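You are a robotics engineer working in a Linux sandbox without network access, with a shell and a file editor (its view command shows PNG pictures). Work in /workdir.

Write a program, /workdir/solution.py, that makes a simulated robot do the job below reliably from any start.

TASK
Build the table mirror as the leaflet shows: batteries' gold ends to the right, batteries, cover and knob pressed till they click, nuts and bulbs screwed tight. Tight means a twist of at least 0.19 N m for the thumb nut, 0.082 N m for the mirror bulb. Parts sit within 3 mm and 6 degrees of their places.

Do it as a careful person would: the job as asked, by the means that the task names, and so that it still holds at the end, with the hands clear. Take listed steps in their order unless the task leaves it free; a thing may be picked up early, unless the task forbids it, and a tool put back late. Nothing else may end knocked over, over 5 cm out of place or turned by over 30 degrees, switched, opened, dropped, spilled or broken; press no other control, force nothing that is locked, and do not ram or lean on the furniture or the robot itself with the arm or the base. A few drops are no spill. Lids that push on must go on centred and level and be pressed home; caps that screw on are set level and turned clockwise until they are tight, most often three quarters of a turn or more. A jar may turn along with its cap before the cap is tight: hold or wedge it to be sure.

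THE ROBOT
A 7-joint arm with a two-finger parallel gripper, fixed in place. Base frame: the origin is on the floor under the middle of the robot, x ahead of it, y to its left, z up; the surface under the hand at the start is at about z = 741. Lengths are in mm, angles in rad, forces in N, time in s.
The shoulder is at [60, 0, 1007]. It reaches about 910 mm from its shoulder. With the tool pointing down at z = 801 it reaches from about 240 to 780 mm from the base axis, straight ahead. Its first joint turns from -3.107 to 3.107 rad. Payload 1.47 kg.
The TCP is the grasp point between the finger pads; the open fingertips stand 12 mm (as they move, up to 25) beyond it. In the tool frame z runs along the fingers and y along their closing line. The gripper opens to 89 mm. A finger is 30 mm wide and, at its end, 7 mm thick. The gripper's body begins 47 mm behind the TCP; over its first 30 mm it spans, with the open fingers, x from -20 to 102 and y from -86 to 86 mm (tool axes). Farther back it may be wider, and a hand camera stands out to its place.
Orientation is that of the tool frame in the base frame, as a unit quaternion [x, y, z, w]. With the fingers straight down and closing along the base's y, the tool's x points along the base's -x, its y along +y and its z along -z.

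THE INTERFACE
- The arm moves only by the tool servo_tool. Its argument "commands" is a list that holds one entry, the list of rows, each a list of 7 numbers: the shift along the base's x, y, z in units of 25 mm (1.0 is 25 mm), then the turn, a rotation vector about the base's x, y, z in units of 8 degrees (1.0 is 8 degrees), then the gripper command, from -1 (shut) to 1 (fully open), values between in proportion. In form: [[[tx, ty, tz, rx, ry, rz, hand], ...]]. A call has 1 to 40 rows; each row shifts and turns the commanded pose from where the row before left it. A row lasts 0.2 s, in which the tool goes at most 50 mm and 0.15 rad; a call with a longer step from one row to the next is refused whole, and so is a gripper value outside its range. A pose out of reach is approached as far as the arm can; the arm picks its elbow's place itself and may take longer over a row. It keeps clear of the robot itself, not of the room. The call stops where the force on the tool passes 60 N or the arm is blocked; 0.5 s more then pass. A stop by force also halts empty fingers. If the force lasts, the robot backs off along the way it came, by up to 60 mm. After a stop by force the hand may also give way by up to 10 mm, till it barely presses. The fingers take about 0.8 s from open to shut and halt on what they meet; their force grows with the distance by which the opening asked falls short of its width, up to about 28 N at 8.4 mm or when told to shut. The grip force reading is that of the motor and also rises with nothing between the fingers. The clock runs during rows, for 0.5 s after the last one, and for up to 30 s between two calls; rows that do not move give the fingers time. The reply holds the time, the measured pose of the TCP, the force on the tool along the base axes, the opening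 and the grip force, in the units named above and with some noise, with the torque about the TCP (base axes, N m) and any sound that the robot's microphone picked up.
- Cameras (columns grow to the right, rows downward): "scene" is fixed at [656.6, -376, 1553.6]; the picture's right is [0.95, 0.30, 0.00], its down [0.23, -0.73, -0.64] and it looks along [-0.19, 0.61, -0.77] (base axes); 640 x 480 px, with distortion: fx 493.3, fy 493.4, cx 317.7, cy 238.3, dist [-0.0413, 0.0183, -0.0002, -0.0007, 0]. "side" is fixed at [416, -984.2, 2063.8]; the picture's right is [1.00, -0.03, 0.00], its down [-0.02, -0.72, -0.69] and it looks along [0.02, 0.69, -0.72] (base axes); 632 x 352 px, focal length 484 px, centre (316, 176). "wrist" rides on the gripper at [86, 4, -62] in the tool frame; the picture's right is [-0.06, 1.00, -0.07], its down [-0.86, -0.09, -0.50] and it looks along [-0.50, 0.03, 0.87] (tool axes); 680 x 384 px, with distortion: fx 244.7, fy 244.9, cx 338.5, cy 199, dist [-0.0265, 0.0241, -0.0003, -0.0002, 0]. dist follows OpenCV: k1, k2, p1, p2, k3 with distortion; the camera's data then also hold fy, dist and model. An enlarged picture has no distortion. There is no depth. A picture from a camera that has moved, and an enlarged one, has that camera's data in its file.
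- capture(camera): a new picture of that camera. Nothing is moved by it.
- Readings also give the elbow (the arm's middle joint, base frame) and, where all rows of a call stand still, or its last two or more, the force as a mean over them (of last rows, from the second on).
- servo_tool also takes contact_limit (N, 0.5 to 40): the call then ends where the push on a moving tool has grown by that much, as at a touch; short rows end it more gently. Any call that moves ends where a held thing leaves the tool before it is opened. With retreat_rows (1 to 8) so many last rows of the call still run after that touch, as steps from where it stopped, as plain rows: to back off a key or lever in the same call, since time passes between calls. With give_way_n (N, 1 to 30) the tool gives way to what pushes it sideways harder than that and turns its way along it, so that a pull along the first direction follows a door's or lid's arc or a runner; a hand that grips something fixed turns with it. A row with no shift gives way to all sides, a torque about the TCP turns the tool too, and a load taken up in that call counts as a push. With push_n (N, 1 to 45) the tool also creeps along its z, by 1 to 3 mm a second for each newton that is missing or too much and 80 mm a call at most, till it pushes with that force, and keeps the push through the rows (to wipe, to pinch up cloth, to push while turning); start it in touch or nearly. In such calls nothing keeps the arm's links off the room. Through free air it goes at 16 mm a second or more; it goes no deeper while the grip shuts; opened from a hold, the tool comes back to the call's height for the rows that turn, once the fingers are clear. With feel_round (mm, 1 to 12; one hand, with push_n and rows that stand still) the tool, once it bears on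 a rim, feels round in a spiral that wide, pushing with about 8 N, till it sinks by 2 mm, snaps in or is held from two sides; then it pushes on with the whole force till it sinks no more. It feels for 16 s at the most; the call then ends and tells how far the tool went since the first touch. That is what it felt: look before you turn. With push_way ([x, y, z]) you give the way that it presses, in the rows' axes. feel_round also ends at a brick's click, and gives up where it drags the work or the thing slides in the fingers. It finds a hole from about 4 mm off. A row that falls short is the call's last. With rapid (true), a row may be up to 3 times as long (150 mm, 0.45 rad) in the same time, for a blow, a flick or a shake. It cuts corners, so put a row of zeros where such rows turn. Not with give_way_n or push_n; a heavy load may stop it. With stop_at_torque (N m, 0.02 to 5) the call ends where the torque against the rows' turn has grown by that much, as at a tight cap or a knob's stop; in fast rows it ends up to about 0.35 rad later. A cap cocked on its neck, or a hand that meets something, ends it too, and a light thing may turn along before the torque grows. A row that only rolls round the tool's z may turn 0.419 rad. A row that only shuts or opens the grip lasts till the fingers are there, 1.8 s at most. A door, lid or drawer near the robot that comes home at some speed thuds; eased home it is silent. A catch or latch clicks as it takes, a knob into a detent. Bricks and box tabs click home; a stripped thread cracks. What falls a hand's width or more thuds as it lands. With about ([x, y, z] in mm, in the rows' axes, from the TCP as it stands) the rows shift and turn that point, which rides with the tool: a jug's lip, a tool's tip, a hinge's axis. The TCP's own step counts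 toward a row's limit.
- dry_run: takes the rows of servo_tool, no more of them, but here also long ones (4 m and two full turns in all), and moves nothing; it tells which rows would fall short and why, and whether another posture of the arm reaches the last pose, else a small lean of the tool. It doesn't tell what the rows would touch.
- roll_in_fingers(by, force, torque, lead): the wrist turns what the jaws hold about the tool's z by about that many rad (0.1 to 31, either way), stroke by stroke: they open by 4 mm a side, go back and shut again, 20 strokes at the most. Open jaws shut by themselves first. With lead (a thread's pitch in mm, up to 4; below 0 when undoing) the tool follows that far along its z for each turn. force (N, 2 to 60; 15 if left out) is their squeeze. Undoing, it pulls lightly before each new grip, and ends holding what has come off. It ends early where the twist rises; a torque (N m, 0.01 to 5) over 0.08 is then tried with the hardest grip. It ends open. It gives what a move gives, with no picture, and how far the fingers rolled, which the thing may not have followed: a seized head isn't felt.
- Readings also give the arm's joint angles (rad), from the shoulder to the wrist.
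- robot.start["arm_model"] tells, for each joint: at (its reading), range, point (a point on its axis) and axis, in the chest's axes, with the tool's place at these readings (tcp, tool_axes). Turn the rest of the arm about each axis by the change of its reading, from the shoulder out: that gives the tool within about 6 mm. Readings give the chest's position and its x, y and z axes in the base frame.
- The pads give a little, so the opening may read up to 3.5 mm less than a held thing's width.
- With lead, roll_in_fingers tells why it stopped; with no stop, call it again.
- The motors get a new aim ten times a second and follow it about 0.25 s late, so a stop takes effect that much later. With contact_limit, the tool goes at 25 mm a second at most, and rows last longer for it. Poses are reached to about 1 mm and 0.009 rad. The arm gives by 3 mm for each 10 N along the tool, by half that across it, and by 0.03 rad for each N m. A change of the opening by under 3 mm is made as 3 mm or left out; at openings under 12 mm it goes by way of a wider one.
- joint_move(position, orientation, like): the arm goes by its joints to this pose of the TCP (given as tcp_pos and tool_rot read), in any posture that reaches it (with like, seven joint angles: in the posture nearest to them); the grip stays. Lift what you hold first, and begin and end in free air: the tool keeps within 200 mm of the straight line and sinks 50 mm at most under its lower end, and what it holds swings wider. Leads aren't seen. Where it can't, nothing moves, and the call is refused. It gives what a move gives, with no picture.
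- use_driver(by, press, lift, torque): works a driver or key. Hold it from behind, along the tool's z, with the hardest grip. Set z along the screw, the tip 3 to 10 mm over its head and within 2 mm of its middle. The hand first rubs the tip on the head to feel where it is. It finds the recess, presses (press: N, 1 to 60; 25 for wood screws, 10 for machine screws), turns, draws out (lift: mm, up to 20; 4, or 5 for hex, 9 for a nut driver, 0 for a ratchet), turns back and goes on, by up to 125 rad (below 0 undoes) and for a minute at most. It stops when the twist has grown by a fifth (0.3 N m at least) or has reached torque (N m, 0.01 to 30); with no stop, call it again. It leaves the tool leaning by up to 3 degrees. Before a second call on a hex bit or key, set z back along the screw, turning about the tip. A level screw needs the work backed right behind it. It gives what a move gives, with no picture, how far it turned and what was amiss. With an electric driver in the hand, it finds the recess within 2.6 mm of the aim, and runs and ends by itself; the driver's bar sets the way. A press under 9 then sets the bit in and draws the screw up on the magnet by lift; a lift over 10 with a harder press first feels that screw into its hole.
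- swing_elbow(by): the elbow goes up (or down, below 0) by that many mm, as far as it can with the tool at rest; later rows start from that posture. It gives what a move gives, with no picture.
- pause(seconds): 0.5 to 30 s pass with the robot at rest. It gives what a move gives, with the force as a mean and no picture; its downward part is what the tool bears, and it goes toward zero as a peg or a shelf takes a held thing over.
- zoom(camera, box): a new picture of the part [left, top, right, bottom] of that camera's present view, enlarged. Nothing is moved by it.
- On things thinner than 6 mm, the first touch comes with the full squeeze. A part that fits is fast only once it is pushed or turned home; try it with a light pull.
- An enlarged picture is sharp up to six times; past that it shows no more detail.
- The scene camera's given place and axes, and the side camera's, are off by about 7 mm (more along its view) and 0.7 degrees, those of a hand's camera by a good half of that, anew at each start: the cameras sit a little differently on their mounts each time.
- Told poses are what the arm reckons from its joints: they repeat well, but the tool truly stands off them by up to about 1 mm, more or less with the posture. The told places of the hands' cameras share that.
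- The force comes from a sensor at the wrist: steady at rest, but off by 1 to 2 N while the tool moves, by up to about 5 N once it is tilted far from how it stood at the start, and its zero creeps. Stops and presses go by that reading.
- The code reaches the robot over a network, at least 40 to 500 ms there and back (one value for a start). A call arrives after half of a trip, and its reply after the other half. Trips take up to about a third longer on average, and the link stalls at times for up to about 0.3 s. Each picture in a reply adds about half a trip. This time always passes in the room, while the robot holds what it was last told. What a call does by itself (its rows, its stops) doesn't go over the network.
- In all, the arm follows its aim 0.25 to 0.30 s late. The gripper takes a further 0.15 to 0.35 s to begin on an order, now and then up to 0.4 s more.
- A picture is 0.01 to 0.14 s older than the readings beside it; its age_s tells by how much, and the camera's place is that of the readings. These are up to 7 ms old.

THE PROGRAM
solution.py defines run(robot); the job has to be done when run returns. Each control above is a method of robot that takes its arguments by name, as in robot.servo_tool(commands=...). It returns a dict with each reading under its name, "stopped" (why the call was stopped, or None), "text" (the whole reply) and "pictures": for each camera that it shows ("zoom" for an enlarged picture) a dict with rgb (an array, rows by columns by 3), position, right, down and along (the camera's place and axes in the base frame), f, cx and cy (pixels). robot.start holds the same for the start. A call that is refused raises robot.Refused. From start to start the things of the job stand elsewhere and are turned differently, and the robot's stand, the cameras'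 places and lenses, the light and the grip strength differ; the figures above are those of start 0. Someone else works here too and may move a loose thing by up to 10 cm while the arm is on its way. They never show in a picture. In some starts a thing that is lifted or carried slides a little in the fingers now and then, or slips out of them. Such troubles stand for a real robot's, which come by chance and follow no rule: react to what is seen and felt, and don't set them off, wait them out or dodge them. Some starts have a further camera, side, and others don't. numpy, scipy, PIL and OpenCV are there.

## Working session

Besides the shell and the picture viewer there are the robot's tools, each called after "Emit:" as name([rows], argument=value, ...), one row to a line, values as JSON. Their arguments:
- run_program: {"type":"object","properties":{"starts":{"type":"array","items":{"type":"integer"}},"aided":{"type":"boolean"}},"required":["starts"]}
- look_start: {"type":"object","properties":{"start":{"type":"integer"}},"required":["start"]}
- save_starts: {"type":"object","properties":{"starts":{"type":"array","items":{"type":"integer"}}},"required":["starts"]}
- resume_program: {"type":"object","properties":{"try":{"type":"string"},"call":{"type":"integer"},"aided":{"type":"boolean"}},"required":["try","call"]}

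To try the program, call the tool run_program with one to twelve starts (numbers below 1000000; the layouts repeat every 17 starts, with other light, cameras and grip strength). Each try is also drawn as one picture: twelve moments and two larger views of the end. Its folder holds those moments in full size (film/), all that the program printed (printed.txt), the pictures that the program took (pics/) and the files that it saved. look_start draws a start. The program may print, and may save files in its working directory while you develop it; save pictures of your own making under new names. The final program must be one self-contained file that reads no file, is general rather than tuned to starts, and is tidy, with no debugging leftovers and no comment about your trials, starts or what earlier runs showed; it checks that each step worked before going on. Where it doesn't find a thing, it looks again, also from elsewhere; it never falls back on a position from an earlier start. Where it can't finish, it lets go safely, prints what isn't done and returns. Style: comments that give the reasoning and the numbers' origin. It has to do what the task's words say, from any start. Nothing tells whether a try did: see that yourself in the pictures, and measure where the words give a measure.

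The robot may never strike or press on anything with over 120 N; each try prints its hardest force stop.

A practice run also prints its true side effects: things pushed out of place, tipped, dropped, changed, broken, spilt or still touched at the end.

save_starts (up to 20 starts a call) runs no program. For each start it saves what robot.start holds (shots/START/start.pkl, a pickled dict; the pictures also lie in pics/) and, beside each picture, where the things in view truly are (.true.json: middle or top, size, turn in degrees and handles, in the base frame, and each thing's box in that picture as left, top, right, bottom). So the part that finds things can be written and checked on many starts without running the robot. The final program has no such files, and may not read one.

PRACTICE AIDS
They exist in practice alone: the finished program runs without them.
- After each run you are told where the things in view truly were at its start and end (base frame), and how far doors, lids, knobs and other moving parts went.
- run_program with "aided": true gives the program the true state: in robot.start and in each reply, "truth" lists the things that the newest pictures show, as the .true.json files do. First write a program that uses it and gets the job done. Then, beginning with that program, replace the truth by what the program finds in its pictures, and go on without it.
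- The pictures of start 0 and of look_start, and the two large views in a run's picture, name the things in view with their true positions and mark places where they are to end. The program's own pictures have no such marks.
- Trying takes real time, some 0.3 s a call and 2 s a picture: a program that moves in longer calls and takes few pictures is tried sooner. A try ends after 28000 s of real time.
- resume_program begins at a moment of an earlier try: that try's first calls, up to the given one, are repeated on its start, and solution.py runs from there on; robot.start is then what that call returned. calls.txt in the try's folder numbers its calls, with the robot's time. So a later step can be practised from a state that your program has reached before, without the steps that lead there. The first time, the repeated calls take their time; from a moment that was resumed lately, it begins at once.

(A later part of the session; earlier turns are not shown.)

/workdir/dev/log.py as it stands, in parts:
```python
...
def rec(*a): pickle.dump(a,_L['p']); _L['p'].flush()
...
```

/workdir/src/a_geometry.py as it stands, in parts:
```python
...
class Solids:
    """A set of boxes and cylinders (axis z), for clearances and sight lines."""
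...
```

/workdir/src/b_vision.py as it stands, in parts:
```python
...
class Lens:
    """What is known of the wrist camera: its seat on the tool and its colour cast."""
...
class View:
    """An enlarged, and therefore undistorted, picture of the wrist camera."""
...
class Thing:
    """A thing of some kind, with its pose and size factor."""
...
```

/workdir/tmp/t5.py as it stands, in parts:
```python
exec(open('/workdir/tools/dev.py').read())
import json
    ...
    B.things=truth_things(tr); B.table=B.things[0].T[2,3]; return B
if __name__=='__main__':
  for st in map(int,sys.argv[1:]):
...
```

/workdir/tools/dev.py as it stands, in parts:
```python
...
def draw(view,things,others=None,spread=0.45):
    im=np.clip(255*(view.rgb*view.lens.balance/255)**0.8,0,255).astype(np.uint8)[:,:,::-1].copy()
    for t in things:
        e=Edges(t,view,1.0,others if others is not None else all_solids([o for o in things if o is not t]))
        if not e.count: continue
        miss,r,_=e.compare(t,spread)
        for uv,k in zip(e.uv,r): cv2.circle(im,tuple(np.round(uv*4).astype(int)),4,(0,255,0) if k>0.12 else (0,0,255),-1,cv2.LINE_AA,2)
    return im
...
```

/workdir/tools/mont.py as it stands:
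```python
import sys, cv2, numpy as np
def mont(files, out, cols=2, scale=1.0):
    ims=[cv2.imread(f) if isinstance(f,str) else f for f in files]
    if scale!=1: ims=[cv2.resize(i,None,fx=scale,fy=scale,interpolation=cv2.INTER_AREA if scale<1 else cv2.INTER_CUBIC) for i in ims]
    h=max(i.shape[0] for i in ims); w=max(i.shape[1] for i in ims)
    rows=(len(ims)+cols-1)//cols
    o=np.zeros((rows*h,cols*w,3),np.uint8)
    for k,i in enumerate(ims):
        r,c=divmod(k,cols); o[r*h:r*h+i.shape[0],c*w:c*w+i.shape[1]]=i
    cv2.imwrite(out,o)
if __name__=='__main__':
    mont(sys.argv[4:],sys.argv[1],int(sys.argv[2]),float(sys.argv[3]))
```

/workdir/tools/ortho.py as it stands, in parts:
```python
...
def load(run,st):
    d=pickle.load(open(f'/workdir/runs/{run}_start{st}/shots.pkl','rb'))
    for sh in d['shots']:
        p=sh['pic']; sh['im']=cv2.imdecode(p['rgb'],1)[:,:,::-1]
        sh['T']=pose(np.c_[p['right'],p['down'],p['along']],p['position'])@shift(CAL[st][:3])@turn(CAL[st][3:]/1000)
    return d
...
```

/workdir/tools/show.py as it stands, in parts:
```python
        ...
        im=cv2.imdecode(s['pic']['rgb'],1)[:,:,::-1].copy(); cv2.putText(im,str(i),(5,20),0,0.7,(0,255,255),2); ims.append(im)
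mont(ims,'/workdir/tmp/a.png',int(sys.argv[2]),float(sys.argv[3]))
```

Emit:
run_program(starts=[3,10,11], aided=true)

```text
start 3: the program ran to its end; ended at 469 s after 284 calls; force stops 0; side effects: mirror nut was dropped, not set down; picture: runs/007_start3/film.png
truly, at the start (base frame, mm): table mirror base middle [424.0, -83.0, 841.0], turned -108.0 degrees; grooved pillar middle [504.0, 281.0, 815.0], turned -106.0 degrees; grooved pillar middle [448.0, 152.0, 815.0], turned -91.0 degrees; mirror pane middle [553.0, 183.0, 811.0], turned 74.0 degrees; light bar middle [395.0, 219.0, 771.0], turned 80.0 degrees; brush cup middle [259.0, -470.0, 776.0], turned 85.0 degrees; battery middle [311.0, -303.0, 755.0], turned -26.0 degrees; battery middle [267.0, -292.0, 759.0], turned 76.0 degrees; battery cover middle [260.0, -391.0, 755.0], turned 2.0 degrees; thumb nut middle [374.0, -277.0, 755.0], turned -118.0 degrees; thumb nut middle [369.0, -359.0, 755.0], turned 98.0 degrees; mirror bulb middle [417.0, -329.0, 782.0], turned 171.0 degrees; mirror bulb middle [399.0, -404.0, 782.0], turned -12.0 degrees; mirror bulb middle [380.0, -479.0, 782.0], turned 32.0 degrees; dimmer knob middle [332.0, -461.0, 756.0], turned 154.0 degrees; mirror frame tray middle [472.0, 207.0, 756.0], turned -106.0 degrees
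truly, at the end (base frame, mm): table mirror base middle [424.0, -83.0, 841.0], turned -108.0 degrees; grooved pillar middle [499.0, 0.0, 847.0], turned -122.0 degrees; grooved pillar middle [437.0, -194.0, 842.0], turned 70.0 degrees; mirror pane middle [464.0, -103.0, 958.0], turned 73.0 degrees; light bar middle [395.0, 219.0, 771.0], turned 80.0 degrees; brush cup middle [260.0, -471.0, 776.0], turned 85.0 degrees; battery middle [311.0, -303.0, 755.0], turned -26.0 degrees; battery middle [385.0, -71.0, 762.0], turned -108.0 degrees; battery cover middle [402.0, -74.0, 782.0], turned 72.0 degrees; thumb nut middle [374.0, -277.0, 755.0], turned -118.0 degrees; thumb nut middle [354.0, -219.0, 749.0], turned -27.0 degrees; mirror bulb middle [418.0, -329.0, 782.0], turned 172.0 degrees; mirror bulb middle [399.0, -405.0, 782.0], turned -10.0 degrees; mirror bulb middle [380.0, -479.0, 782.0], turned 32.0 degrees; dimmer knob middle [332.0, -461.0, 756.0], turned 154.0 degrees; table mirror leaflet middle [637.0, -337.0, 875.0], turned -90.0 degrees
exception

start 10: the program ran to its end; ended at 559 s after 330 calls; force stops 0; side effects: none; picture: runs/007_start10/film.png
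truly, at the start (base frame, mm): table mirror base middle [500.0, -73.0, 824.0], turned -103.0 degrees; grooved pillar middle [425.0, 293.0, 799.0], turned -83.0 degrees; grooved pillar middle [407.0, 209.0, 799.0], turned -91.0 degrees; mirror pane middle [486.0, 261.0, 796.0], turned 93.0 degrees; light bar middle [355.0, 250.0, 757.0], turned 84.0 degrees; brush cup middle [375.0, -474.0, 762.0], turned -104.0 degrees; battery middle [390.0, -296.0, 742.0], turned -7.0 degrees; battery middle [337.0, -300.0, 746.0], turned 95.0 degrees; battery cover middle [361.0, -381.0, 742.0], turned 167.0 degrees; thumb nut middle [419.0, -267.0, 742.0], turned -160.0 degrees; thumb nut middle [442.0, -356.0, 742.0], turned 80.0 degrees; mirror bulb middle [483.0, -287.0, 768.0], turned -131.0 degrees; mirror bulb middle [526.0, -360.0, 776.0], turned -97.0 degrees; mirror bulb middle [535.0, -460.0, 776.0], turned -112.0 degrees; dimmer knob middle [433.0, -449.0, 744.0], turned -84.0 degrees; table mirror leaflet middle [782.0, -225.0, 863.0], turned -108.0 degrees
truly, at the end (base frame, mm): table mirror base middle [501.0, -73.0, 824.0], turned -102.0 degrees; grooved pillar middle [563.0, 11.0, 824.0], turned -102.0 degrees; grooved pillar middle [524.0, -178.0, 829.0], turned -24.0 degrees; mirror pane middle [413.0, -59.0, 760.0], turned 173.0 degrees; light bar middle [355.0, 250.0, 757.0], turned 84.0 degrees; brush cup middle [490.0, 14.0, 788.0], turned 174.0 degrees; battery middle [392.0, -291.0, 742.0], turned -6.0 degrees; battery middle [337.0, -299.0, 746.0], turned 95.0 degrees; battery cover middle [477.0, -68.0, 769.0], turned 75.0 degrees; thumb nut middle [418.0, -265.0, 742.0], turned -160.0 degrees; thumb nut middle [441.0, -355.0, 742.0], turned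 80.0 degrees; mirror bulb middle [493.0, -242.0, 758.0], turned -172.0 degrees; mirror bulb middle [483.0, -356.0, 763.0], turned -85.0 degrees; mirror bulb middle [648.0, -511.0, 744.0], turned -142.0 degrees; dimmer knob middle [455.0, -148.0, 769.0], turned 41.0 degrees; bulb and battery tray middle [415.0, -364.0, 740.0], turned -85.0 degrees

start 11: the program ran to its end; ended at 590 s after 283 calls; force stops 0; side effects: none; picture: runs/007_start11/film.png
truly, at the start (base frame, mm): table mirror base middle [494.0, 230.0, 847.0], turned -52.0 degrees; grooved pillar middle [234.0, 475.0, 820.0], turned -54.0 degrees; grooved pillar middle [276.0, 377.0, 820.0], turned -71.0 degrees; mirror pane middle [305.0, 467.0, 817.0], turned 121.0 degrees; light bar middle [199.0, 396.0, 778.0], turned 109.0 degrees; brush cup middle [641.0, -175.0, 783.0], turned 25.0 degrees; battery middle [563.0, -26.0, 762.0], turned -133.0 degrees; battery middle [673.0, -83.0, 762.0], turned 131.0 degrees; battery cover middle [585.0, -110.0, 762.0], turned 43.0 degrees; thumb nut middle [726.0, -129.0, 762.0], turned 23.0 degrees; thumb nut middle [651.0, -14.0, 762.0], turned -143.0 degrees; mirror bulb middle [660.0, 128.0, 764.0], turned 43.0 degrees; mirror bulb middle [693.0, -9.0, 789.0], turned 65.0 degrees; mirror bulb middle [767.0, -103.0, 786.0], turned -43.0 degrees; dimmer knob middle [575.0, 39.0, 763.0], turned -71.0 degrees; mirror frame tray middle [234.0, 424.0, 763.0], turned -59.0 degrees
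truly, at the end (base frame, mm): table mirror base middle [494.0, 230.0, 847.0], turned -52.0 degrees; grooved pillar middle [469.0, 335.0, 847.0], turned -50.0 degrees; grooved pillar middle [591.0, 178.0, 852.0], turned 141.0 degrees; mirror pane middle [523.0, 260.0, 961.0], turned -53.0 degrees; light bar middle [199.0, 396.0, 778.0], turned 109.0 degrees; brush cup middle [641.0, -175.0, 783.0], turned 25.0 degrees; battery middle [563.0, -26.0, 762.0], turned -133.0 degrees; battery middle [463.0, 205.0, 769.0], turned -53.0 degrees; battery cover middle [473.0, 213.0, 790.0], turned 127.0 degrees; thumb nut middle [341.0, 537.0, 757.0], turned 151.0 degrees; thumb nut middle [651.0, -14.0, 762.0], turned -143.0 degrees; mirror bulb middle [660.0, 128.0, 764.0], turned 43.0 degrees; mirror bulb middle [693.0, -9.0, 789.0], turned 65.0 degrees; mirror bulb middle [784.0, -81.0, 772.0], turned -26.0 degrees; dimmer knob middle [575.0, 39.0, 763.0], turned -71.0 degrees; mirror frame tray middle [233.0, 424.0, 763.0], turned -59.0 degrees
exception
```

```bash
cd /workdir && cut -c1-260 runs/007_start3/log.txt | head -95
```

```text
start
   . 1.5 servo 4  [489.9, 5.9, 1137.4] err [-0.15 -0.4   0.5 ] F [ 0.  -0.2 -0.4] M [0.02, -0.01, 0.0] w 88.8 0.2 q3,7 -2.089 2.501 
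   . 7.8 joint   [490.1, 6.3, 1136.8] err [ 0.05 -0.   -0.1 ] F [ 0.2 -0.1 -0.1] M [0.02, 0.03, 0.0] w 88.8 0.0 q3,7 -0.021 -2.4 
   . 10.4 servo 10  [424.4, -62.7, 1158.0] err [-0.26 -0.01  0.66] F [-0.1 -0.1 -0.2] M [0.01, -0.01, 0.0] w 88.8 0.0 q3,7 -0.099 -2.316 
   . 13.5 servo 11  [442.9, -89.0, 1030.8] err [ 0.3  -0.38 -0.42] F [ 0.2  0.  -0.2] M [0.0, 0.03, 0.0] w 88.8 0.0 q3,7 -0.154 -2.363 
   . 17.5 servo 15  [431.7, -94.6, 1031.2] err [ 0.53  0.28 -0.02] F [-0.1 -0.1 -0.3] M [0.01, -0.02, 0.0] w 88.8 0.0 q3,7 0.04 -0.84 
   . 22.7 servo 21  [442.0, -110.0, 1157.1] err [ 0.36  0.2  -0.24] F [0.2 0.1 0. ] M [-0.01, 0.03, 0.0] w 88.8 0.1 q3,7 0.15 0.71 
   . 25.9 servo 11  [425.3, -83.7, 1031.4] err [ 0.06 -0.43  0.18] F [ 0.1  0.1 -0.3] M [-0.01, 0.01, 0.0] w 88.8 0.1 q3,7 0.204 0.73 
   . 29.9 servo 15  [436.5, -77.7, 1031.9] err [-0.52 -0.02  0.68] F [ 0.1  0.2 -0.3] M [-0.03, 0.01, 0.0] w 88.8 0.1 q3,7 0.414 2.292 
   . 31.2 joint   [436.9, -78.2, 1031.4] err [-0.12 -0.52  0.18] F [ 0.1  0.  -0.1] M [0.0, 0.01, 0.0] w 88.8 0.0 q3,7 0.014 2.417 
  fit 0 base v0+6 r 12 share 0.89 at [424.49 -83.21 844.65] moved [ 0.49 -0.21  3.06] turn [ 0.    0.   -0.27] s 1.0325
  fit 1 base v0+24 r 3 share 0.90 at [424.53 -83.24 835.76] moved [ 0.04 -0.03 -8.88] turn [0.   0.   0.01] s 1.0326
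   . 34.1 servo 1  [437.0, -78.1, 1031.7] err [-0.02 -0.42  0.48] F [ 0.05  0.1  -0.16] M [-0.02, 0.0, 0.0] w 0.0 22.4 q3,7 0.016 2.416 
   . 37.6 servo 14  [458.6, -94.7, 806.3] err [-0.25 -0.13 -0.36] F [-0.2 -0.1 -0.3] M [0.01, -0.04, 0.0] w 0.0 22.4 q3,7 0.002 2.382 
   . 40.2 servo 30 {'contact_limit': 3} [459.2, -94.9, 798.6] err [ 0.35 -0.33 21.94] F [ 0.3 -0.1 -0.1] M [0.01, 0.04, 0.0] w 0.0 22.0 q3,7 0.0 2.382 stopped in row 10: the force on the tool changed by as much as was asked; the commanded pose now lies on the 
   . 41.2 servo 2  [458.9, -94.7, 828.0] err [-0.3  0.2 -0.6] F [-0.1  0.1 -0.5] M [-0.02, -0.01, 0.0] w 0.0 22.6 q3,7 -0.002 2.382 
   . 47.0 servo 26  [273.2, -382.4, 986.7] err [-0.01  0.28 -0.27] F [-0.1  0.3 -0.1] M [-0.05, -0.02, -0.01] w 0.0 23.1 q3,7 -0.431 2.082 
   . 48.4 joint   [273.6, -382.7, 986.6] err [ 0.39 -0.02 -0.37] F [-0.1 -0.2 -0.1] M [0.03, -0.01, -0.01] w 0.0 22.3 q3,7 -0.056 2.042 
   . 52.1 servo 15  [337.8, -256.1, 981.1] err [ 0.29  0.72 -0.45] F [ 0.  -0.1  0. ] M [0.01, 0.01, -0.01] w 0.0 22.9 q3,7 0.178 2.347 
   . 57.6 servo 24  [336.8, -499.6, 981.4] err [-0.71  0.09 -0.15] F [-0.3  0.2 -0.2] M [-0.03, -0.05, -0.01] w 0.0 22.5 q3,7 0.003 2.082 
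  fit 2 fitted tray v24+2 r 4 share 0.89 at [ 324.01 -385.66  752.64] moved [1.01 0.34 0.  ] turn [ 0.    0.   -0.12] 
===== battery
   . 59.6 servo 1  [336.9, -499.4, 981.3] err [-0.61  0.29 -0.25] F [-0.21  0.12 -0.41] M [-0.02, -0.03, -0.01] w 69.5 0.0 q3,7 0.003 2.082 
   . 64.7 servo 22  [380.9, -332.9, 861.0] err [-0.14  0.86  0.17] F [-0.1  0.1 -0.1] M [-0.01, -0.02, -0.01] w 69.5 0.0 q3,7 0.093 1.829 
   . 68.2 servo 14  [311.6, -213.2, 860.6] err [-0.05  0.35 -0.23] F [-0.1 -0.1 -0.5] M [0.01, -0.01, 0.0] w 69.5 0.0 q3,7 0.227 1.841 
  fit 3 battery v26+2 r 5 share 0.68 at [ 311.02 -303.34  754.78] moved [ 0.02 -0.34 -0.22] turn [ 0.54  1.08 -0.37] 
  fit 4 battery v26+2 r 5 share 0.88 at [ 310.65 -303.17  754.72] moved [-0.35 -0.17 -0.28] turn [ 0.43  0.88 -0.69] 
  fit 5 battery v26+2 r 4 share 0.88 at [ 310.63 -303.17  754.69] moved [-0.01 -0.   -0.03] turn [ 0.05  0.12 -0.06] 
plan None
===== battery
   . 70.5 servo 1  [311.7, -213.3, 860.6] err [ 0.05  0.25 -0.23] F [-0.09  0.01 -0.55] M [0.01, 0.0, 0.0] w 69.5 0.1 q3,7 0.227 1.841 
   . 72.8 servo 8  [267.7, -202.2, 864.7] err [ 0.05  0.35 -0.13] F [-0.2 -0.1 -0.5] M [0.01, -0.03, -0.01] w 69.5 0.0 q3,7 0.168 1.768 
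   . 76.3 servo 14  [336.9, -322.6, 864.4] err [-0.14  0.16 -0.43] F [ 0.1  0.4 -0.2] M [-0.07, 0.01, 0.0] w 69.5 0.1 q3,7 0.133 1.761 
  fit 6 battery v28+2 r 5 share 0.69 at [ 266.97 -292.    757.55] moved [-0.03  0.   -1.45] turn [ 0.01 -0.   -0.32] 
  fit 7 battery v28+2 r 5 share 0.89 at [ 266.97 -292.01  757.99] moved [-0.03 -0.01 -1.01] turn [ 2.56 -0.64  0.37] 
  fit 8 battery v28+2 r 4 share 0.90 at [ 266.98 -292.05  758.01] moved [ 0.01 -0.04  0.02] turn [ 0.29 -0.07 -0.  ] 
plan (np.float64(1.5258850940779627), np.float64(21.45670265295314), np.float64(20.45670265295314))
   . 78.4 servo 1  [337.0, -322.3, 864.4] err [-0.04  0.46 -0.43] F [ 0.12  0.43 -0.14] M [-0.08, 0.03, 0.0] w 49.5 0.1 q3,7 0.133 1.761 
   . 87.0 servo 40  [263.0, -305.9, 825.3] err [-0.39  0.91  0.04] F [-0.2  0.4 -0.1] M [-0.05, -0.03, 0.0] w 49.5 0.0 q3,7 -0.117 -2.372 
  fit 9 battery v30+1 r 2.5 share 0.97 at [ 266.61 -292.71  758.08] moved [-0.36 -0.66  0.08] turn [-0.5   0.12 -0.31] 
  fit 10 battery v28+3 r 1.5 share 0.91 at [ 266.89 -292.16  758.62] moved [-0.08 -0.11  0.61] turn [ 0.56 -0.14 -0.3 ] 
   . 88.6 servo 4  [267.6, -287.0, 817.1] err [-0.39  0.71  0.18] F [-0.14  0.18 -0.17] M [-0.02, -0.04, 0.0] w 21.5 0.1 q3,7 -0.101 -2.351 
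   . 91.0 servo 9 {'contact_limit': 4} [267.5, -287.5, 782.2] err [-0.49  0.21  0.28] F [-0.3  0.1 -0.3] M [-0.01, -0.04, -0.01] w 21.5 0.1 q3,7 -0.105 -2.381 
   . 92.4 servo 1  [267.9, -288.3, 783.8] err [-0.09 -0.59  1.88] F [-0.74  0.17  2.2 ] M [-0.05, 0.04, 0.0] w 14.0 28.0 q3,7 -0.105 -2.381 
   . 94.3 servo 6  [267.8, -287.2, 807.1] err [-0.19  0.51  0.18] F [-0.4 -0.1 -0.6] M [0.02, -0.06, -0.01] w 14.5 27.5 q3,7 -0.11 -2.358 
  fit 11 battery v31+1 r 2.5 share 0.89 at [ 266.45 -291.57  782.03] moved [-0.36  0.04  0.24] turn [-1.6   0.44 -0.31] 
   . 103.4 servo 40  [375.3, -151.8, 937.5] err [ 0.15 -0.26 -0.37] F [-0.5 -0.1 -0.5] M [0.01, -0.05, 0.0] w 14.0 28.0 q3,7 0.346 0.215 
   . 109.0 servo 25  [400.6, -59.4, 819.0] err [-0.62  0.19 -0.77] F [-0.1  0.  -0.6] M [-0.02, 0.02, 0.02] w 14.0 28.1 q3,7 0.529 1.772 
   . 110.4 joint   [401.0, -59.5, 819.5] err [-0.22  0.09 -0.27] F [-0.3 -0.3 -0.4] M [0.02, -0.02, -0.02] w 14.0 27.5 q3,7 -0.007 1.662 
  fit 12 battery v32+1 r 2.5 share 0.90 at [390.69 -50.96 798.31] moved [ 0.03  0.03 -0.08] turn [ 0.03 -0.01  0.08] 
  fit 13 base v33+2 r 3 share 0.88 at [424.17 -83.55 841.29] moved [-0.36 -0.3  -0.41] turn [0.   0.   0.04] 
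   . 112.1 servo 4  [394.9, -79.0, 810.8] err [-0.01  0.05  0.36] F [-0.1  0.  -0.5] M [-0.02, 0.01, 0.01] w 14.0 28.1 q3,7 -0.026 1.627 
   . 115.2 servo 12 {'contact_limit': 4} [395.1, -79.0, 793.8] err [0.19 0.05 0.36] F [-0.2  0.2 -0.6] M [-0.05, 0.01, 0.03] w 14.0 28.3 q3,7 -0.028 1.625 
   . 116.0 servo 1 {'contact_limit': 8} [395.1, -79.1, 791.3] err [ 0.19 -0.05  0.32] F [-0.3 -0.1 -0.8] M [0.0, 0.01, 0.0] w 14.0 27.3 q3,7 -0.028 1.625 
stopped at [ -0.02 -39.78  26.79]
   . 117.3 servo 1  [395.2, -79.1, 791.3] err [ 0.29 -0.05  0.32] F [-0.28 -0.11 -0.45] M [0.0, -0.01, 0.0] w 20.0 0.0 q3,7 -0.028 1.625 
poke Stance(cost=np.float64(0.27384151342941637), which=np.int64(0), opening=0)
   . 118.4 servo 2  [394.6, -78.7, 816.7] err [-0.31  0.35  0.72] F [ 0.1 -0.1 -0.6] M [0.0, 0.07, 0.0] w 20.0 0.0 q3,7 -0.03 1.627 
   . 119.8 servo 1  [394.6, -78.7, 816.6] err [-0.31  0.35  0.62] F [ 0.1   0.   -0.58] M [-0.02, 0.08, 0.02] w 0.0 22.8 q3,7 -0.03 1.627 
   . 125.5 servo 25  [385.0, -70.0, 814.7] err [-0.16  0.67  0.06] F [-0.3 -0.5 -0.2] M [0.07, -0.05, 0.0] w 0.0 22.2 q3,7 -0.01 1.684 
   . 126.8 servo 4  [386.6, -70.3, 797.6] err [1.44 0.37 2.96] F [-0.6  0.3  6. ] M [0.02, -0.08, 0.0] w 0.0 22.6 q3,7 -0.01 1.684 
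   . 128.7 servo 15 {'contact_limit': 3} [386.7, -70.5, 793.5] err [ 1.54  0.17 13.86] F [-0.7  0.   1.3] M [0.01, -0.05, 0.0] w 0.0 22.8 q3,7 -0.01 1.684 heard: snap | stopped in row 7: the force on the tool changed by as much as was asked; the commanded pose
   . 129.9 servo 3  [385.6, -70.5, 793.0] err [-1.1  0.   0.5] F [ 0.59 -0.75  2.01] M [0.01, -0.09, -0.01] w 0.0 21.5 q3,7 -0.01 1.684 
   . 131.1 servo 3  [385.6, -70.5, 792.9] err [-1.1  0.   1.4] F [-1.09 -0.22  5.35] M [0.02, -0.05, 0.01] w 0.0 22.4 q3,7 -0.01 1.684 
   . 132.3 servo 3  [385.7, -70.6, 792.8] err [-1.  -0.1  2.3] F [-2.29  0.03  8.06] M [0.05, -0.03, -0.01] w 0.0 22.1 q3,7 -0.01 1.684 
   . 133.5 servo 3  [385.8, -70.6, 792.7] err [-0.9 -0.1  3.2] F [-3.39  0.22 10.73] M [0.05, 0.0, 0.0] w 0.0 21.8 q3,7 -0.01 1.682 
   . 134.7 servo 3  [385.9, -70.6, 792.7] err [-0.8 -0.1  4.2] F [-4.43  0.46 13.42] M [0.03, 0.05, 0.02] w 0.0 21.7 q3,7 -0.01 1.684 
   . 135.9 servo 3  [385.9, -70.7, 792.7] err [-0.8 -0.2  5.2] F [-4.08  2.28 15.4 ] M [0.04, 0.07, 0.0] w 0.0 21.7 q3,7 -0.01 1.682 
   . 137.1 servo 3  [386.0, -70.7, 792.7] err [-0.7 -0.2  6.2] F [-4.96  2.54 17.85] M [0.02, 0.09, 0.02] w 0.0 22.5 q3,7 -0.01 1.684 
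   . 138.3 servo 3  [386.3, -70.5, 792.9] err [-0.4  0.   7.4] F [-5.96  2.79 20.47] M [0.03, 0.14, 0.04] w 0.0 22.2 q3,7 -0.01 1.684 
   . 139.5 servo 3  [386.3, -70.5, 792.9] err [-0.4  0.   8.4] F [-6.2   1.27 22.27] M [0.01, 0.12, 0.06] w 0.0 22.2 q3,7 -0.01 1.686 
   . 140.7 servo 3  [386.5, -70.5, 792.9] err [-0.2  0.   9.4] F [-7.06  1.32 24.71] M [0.02, 0.17, 0.08] w 0.0 21.7 q3,7 -0.01 1.686 
   . 141.8 servo 3  [386.7, -70.6, 792.9] err [ 0.  -0.1 10.4] F [-7.96  1.47 27.26] M [0.02, 0.2, 0.11] w 0.0 22.1 q3,7 -0.01 1.684 
   . 143.0 servo 3  [386.8, -71.0, 792.9] err [ 0.1 -0.5 11.4] F [-8.9   1.55 29.77] M [0.03, 0.24, 0.17] w 0.0 21.9 q3,7 -0.01 1.682 
   . 144.2 servo 3  [387.2, -71.2, 792.9] err [ 0.5 -0.7 12.4] F [-9.76  1.54 32.22] M [0.06, 0.27, 0.17] w 0.0 23.0 q3,7 -0.01 1.679 
   . 145.4 servo 3  [387.2, -71.2, 792.9] err [ 0.5 -0.7 13.4] F [-10.31   0.14  34.16] M [0.07, 0.26, 0.2] w 0.0 22.5 q3,7 -0.01 1.681 
   . 146.6 servo 3  [387.3, -71.2, 792.9] err [ 0.6 -0.7 14.4] F [-12.01   1.92  37.39] M [0.15, 0.29, 0.15] w 0.0 22.9 q3,7 -0.01 1.679 
   . 147.9 servo 3  [387.3, -71.2, 792.9] err [ 0.6 -0.7 15.4] F [-12.42   0.54  39.49] M [0.07, 0.33, 0.2] w 0.0 23.3 q3,7 -0.01 1.681 
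   . 149.1 servo 3  [387.3, -71.2, 792.8] err [ 0.6 -0.7 16.3] F [-13.33   0.71  41.95] M [-0.01, 0.37, 0.16] w 0.0 22.8 q3,7 -0.01 1.679 
   . 150.3 servo 3  [385.1, -70.3, 815.8] err [-1.6  0.2 -0.7] F [-0.1  0.  -0.1] M [-0.01, -0.01, -0.01] w 0.0 22.7 q3,7 -0.01 1.684 
   . 151.9 servo 1  [385.2, -70.3, 815.7] err [-1.5  0.2 -0.8] F [-0.09  0.02 -0.26] M [0.0, -0.02, 0.0] w 59.5 0.1 q3,7 -0.01 1.684 
   . 153.1 servo 3  [391.4, -51.1, 830.1] err [-1.56  0.4  -0.4 ] F [-0.1  0.1 -0.3] M [-0.02, -0.02, 0.0] w 59.5 0.1 q3,7 0.024 1.735 
  fit 14 battery v38+1 r 4 share 0.90 at [385.63 -69.38 760.65] moved [0.47 1.29 0.38] turn [ 0.42 -0.15 -1.36] 
verify battery [ -1.35 -39.74  18.16]
===== cover
   . 154.4 servo 1  [391.3, -51.3, 830.0] err [-1.66  0.2  -0.5 ] F [-0.03  0.06 -0.46] M [-0.01, -0.01, -0.01] w 69.5 0.1 q3,7 0.024 1.735 
   . 159.9 servo 24  [246.9, -294.7, 887.0] err [-2.07  0.27 -0.34] F [-0.1 -0.6 -0.3] M [0.08, -0.02, 0.0] w 69.5 0.1 q3,7 -0.375 1.723 
   . 161.1 joint   [248.9, -295.0, 887.7] err [-0.07 -0.03  0.36] F [ 0.  -0.2 -0.3] M [0.02, -0.01, 0.0] w 69.5 0.0 q3,7 -0.012 1.623 
   . 164.6 servo 14  [330.0, -434.5, 887.3] err [ 0.1   0.66 -0.04] F [-0.2  0.1 -0.3] M [-0.03, -0.03, -0.01] w 69.5 0.0 q3,7 -0.04 1.597 
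  fit 15 cover v39+2 r 4 share 0.99 at [ 260.57 -391.46  754.74] moved [ 0.57 -0.46  0.51] turn [ 0.    0.   -0.83] 
plan (np.float64(0.1773534308393934), np.float64(24.39145941681698), np.float64(18.39145941681698))
   . 165.9 servo 1  [330.1, -434.6, 887.3] err [ 0.2   0.56 -0.04] F [-0.3   0.12 -0.2 ] M [-0.03, -0.05, 0.0] w 49.5 0.0 q3,7 -0.04 1.597 
   . 169.3 servo 14  [280.8, -391.1, 820.8] err [ 0.23 -0.05 -0.21] F [-0.1  0.  -0.3] M [-0.01, -0.02, 0.0] w 49.5 0.0 q3,7 -0.11 2.037 
  fit 16 cover v41+1 r 2.5 share 0.98 at [ 260.36 -391.6   754.53] moved [-0.21 -0.14 -0.21] turn [0.   0.   0.07] 
  fit 17 cover v39+3 r 1.5 share 0.95 at [ 260.58 -391.63  754.26] moved [ 0.01 -0.17 -0.48] turn [0.   0.   0.03] 
```

```bash
cd /workdir && cat > tools/lg.py <<'EOF'
"""lg.py run start [section-regex] [-a]: compact log"""
import sys,re
f=f'/workdir/runs/{sys.argv[1]}_start{sys.argv[2]}/log.txt'; pat=sys.argv[3] if len(sys.argv)>3 and sys.argv[3][0]!='-' else '.'
on=pat=='.'
for l in open(f):
    l=l.rstrip()
    if l.startswith('====='): on=bool(re.search(pat,l))
    if not on: continue
    if l.startswith('   .'):
        if '-q' in sys.argv and 'heard' not in l: continue
        if '-a' not in sys.argv and not re.search(r"heard|stopped|roll_|push_n",l): continue
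        l=re.sub(r"the force on the tool changed.*","touch",l); l=re.sub(r" q3,7 \S+ \S+","",l); l=l.replace("'contact_limit'","cl")
        if '-m' not in sys.argv: l=re.sub(r" M \[.*?\]","",l)
    if l.startswith('  fit') and ('-q' in sys.argv or '-n' in sys.argv): continue
    l=re.sub(r"np\.\w+\((.*?)\)",r"\1",l); l=re.sub(r"(\.\d\d)\d{3,}",r"\1",l)
    l=re.sub(r"\[([^\]]*)\]",lambda m:'['+re.sub(r"-?\d+\.\d*",lambda x:'%g'%(round(float(x[0]),2 if '-m' in sys.argv else 1)+0),m[1]).replace(',','').strip()+']',l)
    print(re.sub(r" +"," ",l)[:420])
EOF
python3 tools/lg.py 007 3 'cover|pillar|pane'
```

```text
===== cover
 fit 15 cover v39+2 r 4 share 0.99 at [260.6 -391.5 754.7] moved [0.6 -0.5 0.5] turn [0 0 -0.8]
plan (0.17, 24.39, 18.39)
 fit 16 cover v41+1 r 2.5 share 0.98 at [260.4 -391.6 754.5] moved [-0.2 -0.1 -0.2] turn [0 0 0.1]
 fit 17 cover v39+3 r 1.5 share 0.95 at [260.6 -391.6 754.3] moved [0 -0.2 -0.5] turn [0 0 0]
 fit 18 cover v42+1 r 2.5 share 1.00 at [259.9 -391.6 779.2] moved [-0.5 -0.3 0.2] turn [0 -0.5 -0.3]
 fit 19 cover v43+1 r 2.5 share 0.62 at [402.9 -56.1 798.4] moved [-1.8 -1 -1.5] turn [-0.3 0.4 0.1]
 fit 20 base v44+2 r 3 share 0.71 at [424.7 -83.3 841.6] moved [0.5 0.2 0.3] turn [0 0 0]
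 . 190.5 servo 9 {cl: 4} [401.2 -73.1 811.9] err [0.5 0.1 10.6] F [0.5 -0.2 -0.6] w 12.5 27.6 stopped in row 4: touch
stopped at [-0.2 -25.7 37.4]
poke Stance(cost=0.13, which=0, opening=0)
 . 200.5 servo 15 {cl: 3} [399.8 -75.1 814.5] err [0.2 -0.2 6.9] F [-0.5 0.1 1] w 0.0 22.5 stopped in row 10: touch
 fit 21 cover v49+1 r 4 share 1.00 at [401.6 -73.5 781.9] moved [2 1.4 -6.2] turn [0 0 -0.1]
verify cover [-2 -24.2 31.4]
===== pillar
 fit 22 pillar v50+2 r 4 share 0.85 at [504.6 281.6 815.7] moved [0.6 0.6 1.6] turn [0 0 0]
plan (0.01, 32.65, 26.65)
 fit 23 pillar v52+1 r 2.5 share 0.95 at [504.1 280.8 815] moved [-0.5 -0.8 -0.7] turn [0 0 -0.8]
 fit 24 pillar v50+3 r 1.5 share 0.86 at [504.2 281.4 815.2] moved [-0.3 -0.3 -0.5] turn [0 0 -0.8]
 fit 25 pillar v53+1 r 2.5 share 0.99 at [503.9 281.6 840] moved [-0.1 -0.6 -0.7] turn [0.1 0.1 0.1]
 fit 26 pillar v54+1 r 2.5 share 0.99 at [505.8 18.4 1022.8] moved [0.1 0.3 -0.2] turn [-0.2 0 -0.1]
 fit 27 base v55+2 r 3 share 0.86 at [424.2 -82.6 841.7] moved [-0.5 0.8 0.2] turn [0 0 -0.1]
 . 262.8 servo 40 {cl: 8} [499.2 0.4 1053.7] err [0.1 0.6 154.9] F [-0.2 0.2 -0.4] w 20.8 27.6 stopped in row 4: touch
stopped at [-100.7 43.8 177.1]
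 fit 28 pillar v59+1 r 4 share 0.48 at [499.4 -1.3 992.8] moved [0.2 -1.2 0.4] turn [0 0 0.5]
verify pillar [-99.7 44.4 177.5]
===== pillar
 fit 29 pillar v60+2 r 4 share 0.83 at [448.7 152.4 813.5] moved [0.7 0.4 -0.6] turn [0 0 -0.6]
plan (0.07, 32.65, 26.65)
 fit 30 pillar v62+1 r 2.5 share 0.95 at [448.1 151.8 814.4] moved [-0.6 -0.6 0.8] turn [0 0 0.5]
 fit 31 pillar v60+3 r 1.5 share 0.92 at [448.1 152.1 814.9] moved [-0.6 -0.3 1.4] turn [0 0 0.8]
 fit 32 pillar v63+1 r 2.5 share 0.99 at [448 150.9 839.3] moved [-0.2 -0.2 -0.7] turn [0.2 0 -0.2]
 fit 33 pillar v64+1 r 2.5 share 0.96 at [441.1 -173.2 1021.9] moved [0.1 0.3 -0.3] turn [-0.1 0.1 0.1]
 fit 34 base v65+2 r 3 share 0.76 at [425.3 -83.2 841.7] moved [1.1 -0.6 -0.1] turn [0 0 0.1]
 . 324.3 servo 40 {cl: 8} [436.8 -194.6 902.5] err [0.7 0.3 3.5] F [-0.1 0.1 -0.2] w 20.8 27.7 stopped in row 40: touch
stopped at [99.4 44.7 30.5]
 fit 35 pillar v69+1 r 4 share 0.98 at [437.5 -193 840.3] moved [-0.1 0.2 -0.6] turn [0 0 -0.3]
verify pillar [99.2 44.6 29.9]
===== pane
 fit 36 pane v70+2 r 4 share 0.90 at [553.8 182.7 812.7] moved [0.8 -0.3 1.7] turn [0 0 -0.6]
plan (0.01, 16.13, 10.13)
 fit 37 pane v72+1 r 2.5 share 0.98 at [553.7 183.7 812.7] moved [-0.1 1.1 0] turn [0 0 0]
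 fit 38 pane v70+3 r 1.5 share 0.88 at [553.6 182.6 812.7] moved [-0.2 0 -0.1] turn [0 0 0]
 fit 39 pane v73+1 r 2.5 share 0.97 at [553.5 183.7 838] moved [0.7 0.9 -0.4] turn [0.3 0 -0.3]
 fit 40 pane v74+1 r 2.5 share 0.84 at [473.6 -77.6 1019.3] moved [0.1 0.4 0] turn [0.6 -0.2 -0.1]
 fit 41 base v75+2 r 3 share 0.76 at [424.8 -83 841.8] moved [-0.5 0.1 0.1] turn [0 0 0]
 . 374.9 servo 40 {cl: 8} [467.8 -97.6 1038.7] err [0.5 -0.1 144.4] F [-0.1 -0.1 -2.2] w 4.0 26.5 stopped in row 7: touch
stopped at [-1.1 44.5 167]
 fit 42 pane v79+1 r 4 share 0.78 at [465.7 -95.9 978.5] moved [-2.9 0.9 -0.3] turn [0 0 1]
verify pane [-1.1 41.6 166.7]
```

```bash
cd /workdir && cat > tools/vf.py <<'EOF'
"""vf.py run start cols scale ids...: draws fits (fN: all its views, fN.k: k-th) or raw views (vN)"""
exec(open('/workdir/tools/dev.py').read())
def load_rec(run,st):
    V={};F={};O=[]; f=open(f'/workdir/runs/{run}_start{st}/rec.pkl','rb')
    while True:
        try: r=pickle.load(f)
        except Exception: break
        if r[0]=='view': V[r[1]]=r[2:]
        elif r[0]=='fit': F[r[1]]=r[2]
        else: O.append(r)
    return V,F,O
def mkview(V,i,lens):
    p=dict(V[i][0]); p['rgb']=cv2.imdecode(p['rgb'],1)[:,:,::-1]; v=View(p,lens,V[i][1]); v.id=i; return v
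def mkfit(V,f,start=False):
    lens=Lens(f['told']); lens.seat=f['seat0' if start else 'seat']; lens.balance=f['balance']
    return Thing(f['kind'],f['T0' if start else 'T'],f['s0' if start else 's']),[mkview(V,i,lens) for i in f['views']],Solids(f['others'][0].astype(float),*f['others'][1:])
if __name__=='__main__' and sys.argv[0].endswith('vf.py'):
    ims=[]; run=sys.argv[1]; V,F,_=load_rec(run,sys.argv[2])
    for a in sys.argv[5:]:
        if a[0]=='s': V,F,_=load_rec(run,a[1:]); continue
        if a[0]=='v': new=[cv2.imdecode(V[int(a[1:])][0]['rgb'],1)]
        else:
            n,*k=a[1:].split('.'); t,vs,o=mkfit(V,F[int(n)]); new=[draw(v,[t],o) for v in ([vs[int(x)] for x in k] or vs)]
        for im in new: cv2.putText(im,a,(5,20),0,0.7,(0,255,255),2); ims.append(im)
    mont(ims,'/workdir/tmp/a.png',int(sys.argv[3]),float(sys.argv[4]))
EOF
```

```text
(no output)
```

```bash
cd /workdir && python3 tools/vf.py 007 3 3 0.8 f18 f19 v47 f26 f27.1 v57 v58 f34.1 v67 f40 v77 v78
```

```text
(no output)
```

View /workdir/tmp/a.png

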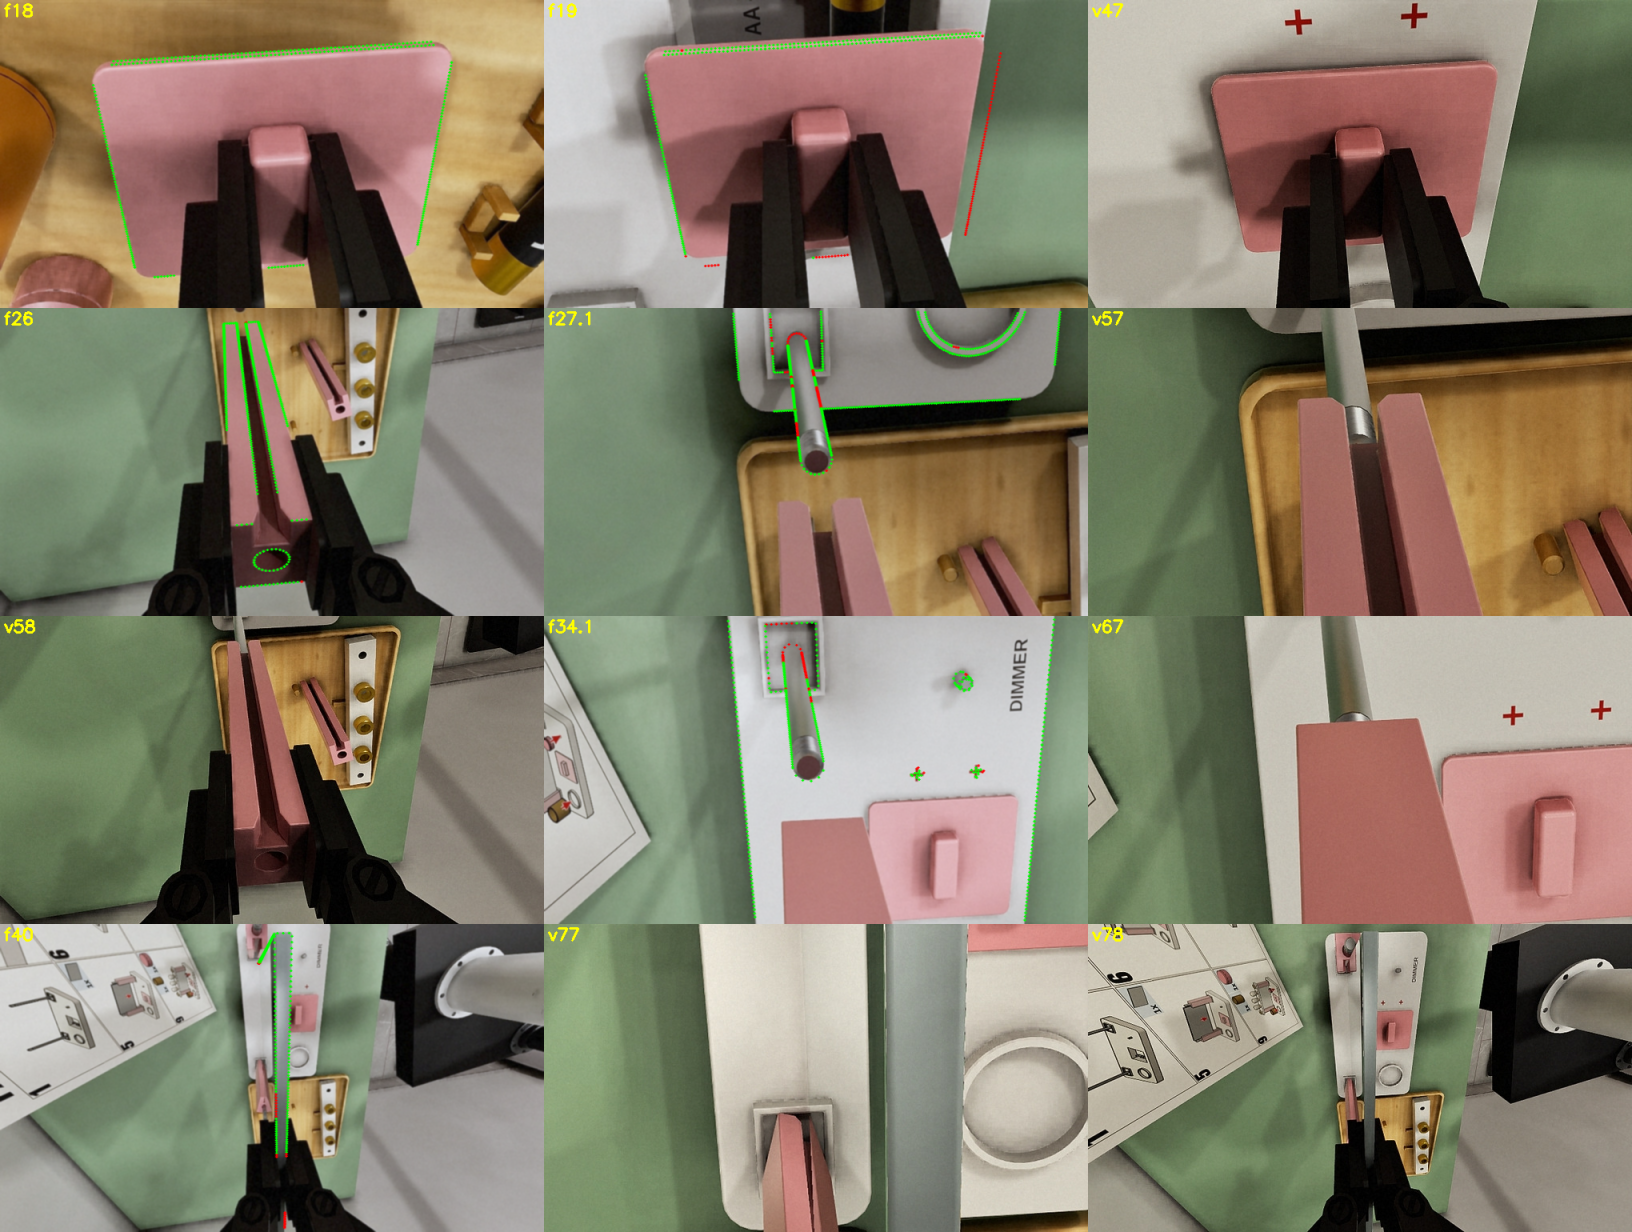

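```bash
cd /workdir && python3 tools/lg.py 007 10 -n | cut -c1-200; python3 tools/lg.py 007 11 -n | cut -c1-200 | head -42
```

```text
start
 . 37.1 servo 30 {cl: 3} [533.4 -80.7 784.2] err [-0.7 0 24.2] F [-0.4 0.1 0.4] w 0.0 19.5 stopped in row 8: touch
===== battery
plan None
===== battery
plan (1.06, 25.64, 19.64)
SETBACK the fingers did not get the battery
===== cover
plan (0.04, 23.69, 17.69)
 . 127.1 servo 9 {cl: 4} [475.2 -67.1 791.3] err [-0.1 0.1 5.9] F [-0.3 0.2 0.1] w 11.5 27.6 stopped in row 7: touch
stopped at [-0.2 -26.2 33]
poke Stance(cost=0.00, which=0, opening=0)
 . 136.2 servo 15 {cl: 3} [476 -67.4 799.7] err [0.6 -0.3 11.7] F [-0.4 0.2 0.1] w 0.0 22.0 stopped in row 6: touch
verify cover [0 -26.3 32.6]
===== pillar
plan (0.00, 31.48, 25.48)
 . 197.9 servo 38 {cl: 8} [563.2 9.6 1023.4] err [0.1 0.3 146] F [-0.2 0.2 0.5] w 19.6 28.0 stopped in row 4: touch
stopped at [-100.5 43.8 176.8]
verify pillar [-112.2 41 176.8]
===== pillar
plan (0.08, 31.48, 25.48)
stopped at [99.4 44.2 30.5]
verify pillar [100.2 44.1 30.2]
===== pane
plan (0.00, 15.89, 9.89)
 . 302.7 servo 12 {cl: 4} [542 -83.8 1042.2] err [-0.2 -0.6 18] F [-0.2 0.2 -0.7] w 3.9 26.3 stopped in row 5: touch
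stopped at [0.2 44.1 199.2]
verify pane [0.2 43.1 199.1]
===== bar
plan None
===== nut
plan None
===== nut
plan (2.77, 38.11, 32.11)
 . 368.4 servo 9 {cl: 4} [441.2 -376.5 798.4] err [0.2 -0.8 34] F [-0.3 0.7 0.3] w 38.4 0.0 stopped in row 3: touch
SETBACK the fingers met something beside the nut
===== bulb
plan None
===== bulb
plan None
===== bulb
plan (2.13, 39.28, 33.28)
SETBACK the bulb is no longer where it was
===== cup
plan (0.24, 50.97, 44.97)
 . 463.0 servo 12 {cl: 4} [490.1 14.3 824] err [-0.4 0.2 16.1] F [-0.4 0.5 -0.2] w 37.5 28.3 stopped in row 3: touch
stopped at [-85.1 -30.5 43.4]
verify cup [-85.5 -33.3 44.2]
===== knob
plan (0.14, 41.22, 35.22)
stopped at [84.8 -29.5 31.1]
poke Stance(cost=0.02, which=30, opening=0)
 . 532.9 servo 15 {cl: 3} [454.7 -147.1 802.4] err [0.4 0.3 12.7] F [0 -0.4 1.2] w 0.0 21.5 stopped in row 7: touch
 . 537.7 servo 3 [454.9 -147.6 801.3] err [0.2 -0.5 2.9] F [-1.9 -0.3 7.3] w 0.0 21.6 heard: snap
verify knob [85.8 -28.4 31.2]
start
 . 54.2 servo 30 {cl: 3} [522.3 250.4 806.1] err [-0.1 -0.5 27.3] F [0.1 0.4 0.9] w 0.0 22.4 stopped in row 6: touch
===== battery
plan None
===== battery
plan (0.68, 26.15, 20.15)
stopped at [-0.1 -39.9 28.7]
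poke Stance(cost=0.00, which=0, opening=0)
 . 169.4 servo 15 {cl: 3} [463.4 205.7 805.6] err [0.1 0.6 15.6] F [0.5 1 0.7] w 0.0 22.7 stopped in row 4: touch
 . 180.4 servo 3 [463.7 205.3 801.2] err [0.3 -0.4 2.6] F [0.6 0.5 6.8] w 0.0 21.9 heard: snap
verify battery [-0.8 -40.5 20.5]
===== cover
plan (0.01, 24.13, 18.13)
 . 246.4 servo 9 {cl: 4} [474.5 213 813.1] err [0.5 -0.1 5.4] F [1 0.7 0.6] w 11.9 28.5 stopped in row 8: touch
stopped at [0.3 -25.6 32.4]
poke Stance(cost=0.00, which=0, opening=0)
 . 259.8 servo 15 {cl: 3} [474.9 213.8 821.7] err [0.4 0.3 11.4] F [0.7 0.9 0.8] w 0.0 21.2 stopped in row 6: touch
verify cover [1.1 -25.9 34]
===== pillar
plan (0.02, 32.22, 26.22)
 . 345.8 servo 39 {cl: 8} [469.8 334.9 907.8] err [0.8 0.3 3.8] F [0.9 0.7 0.6] w 20.0 27.9 stopped in row 39: touch
stopped at [-99.8 44.8 30.8]
verify pillar [-100 44.1 31.1]
===== pillar
plan (0.05, 32.22, 26.22)
 . 410.3 servo 39 {cl: 8} [590.9 176.2 1055.5] err [-0.5 0.1 150.6] F [1.4 1.5 0.8] w 20.0 27.8 stopped in row 5: touch
stopped at [100 43.9 176]
 . 412.5 servo 1 [591.7 176.1 1055.4] err [0.8 -0.1 -0.1] F [1.1 1.2 0.5] w 25.9 0.0 heard: thud
verify pillar [98.5 44 176]
===== pane
plan (0.07, 16.04, 10.04)
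 . 480.5 servo 39 {cl: 8} [528.6 259.2 1038.3] err [0 1.1 138.2] F [1.1 1.2 -0.7] w 4.1 26.0 stopped in row 8: touch
stopped at [0.2 45.2 163.7]
verify pane [0.2 43.3 163.6]
===== bar
plan None
===== nut
plan (0.91, 39.10, 33.10)
 . 575.8 servo 12 {cl: 4} [467.2 344.1 988.4] err [1.7 -0.4 22.6] F [2 0.4 2.3] w 25.1 24.4 stopped in row 4: touch
stopped at [-98.5 45.1 203.6]
pushed [-99 44.2 203.5]
 . 582.0 servo 1 [466.1 344 988.4] err [-1.1 -0.1 1.5] F [1.7 1.2 0.5] w 32.7 0.2 heard: thud
```

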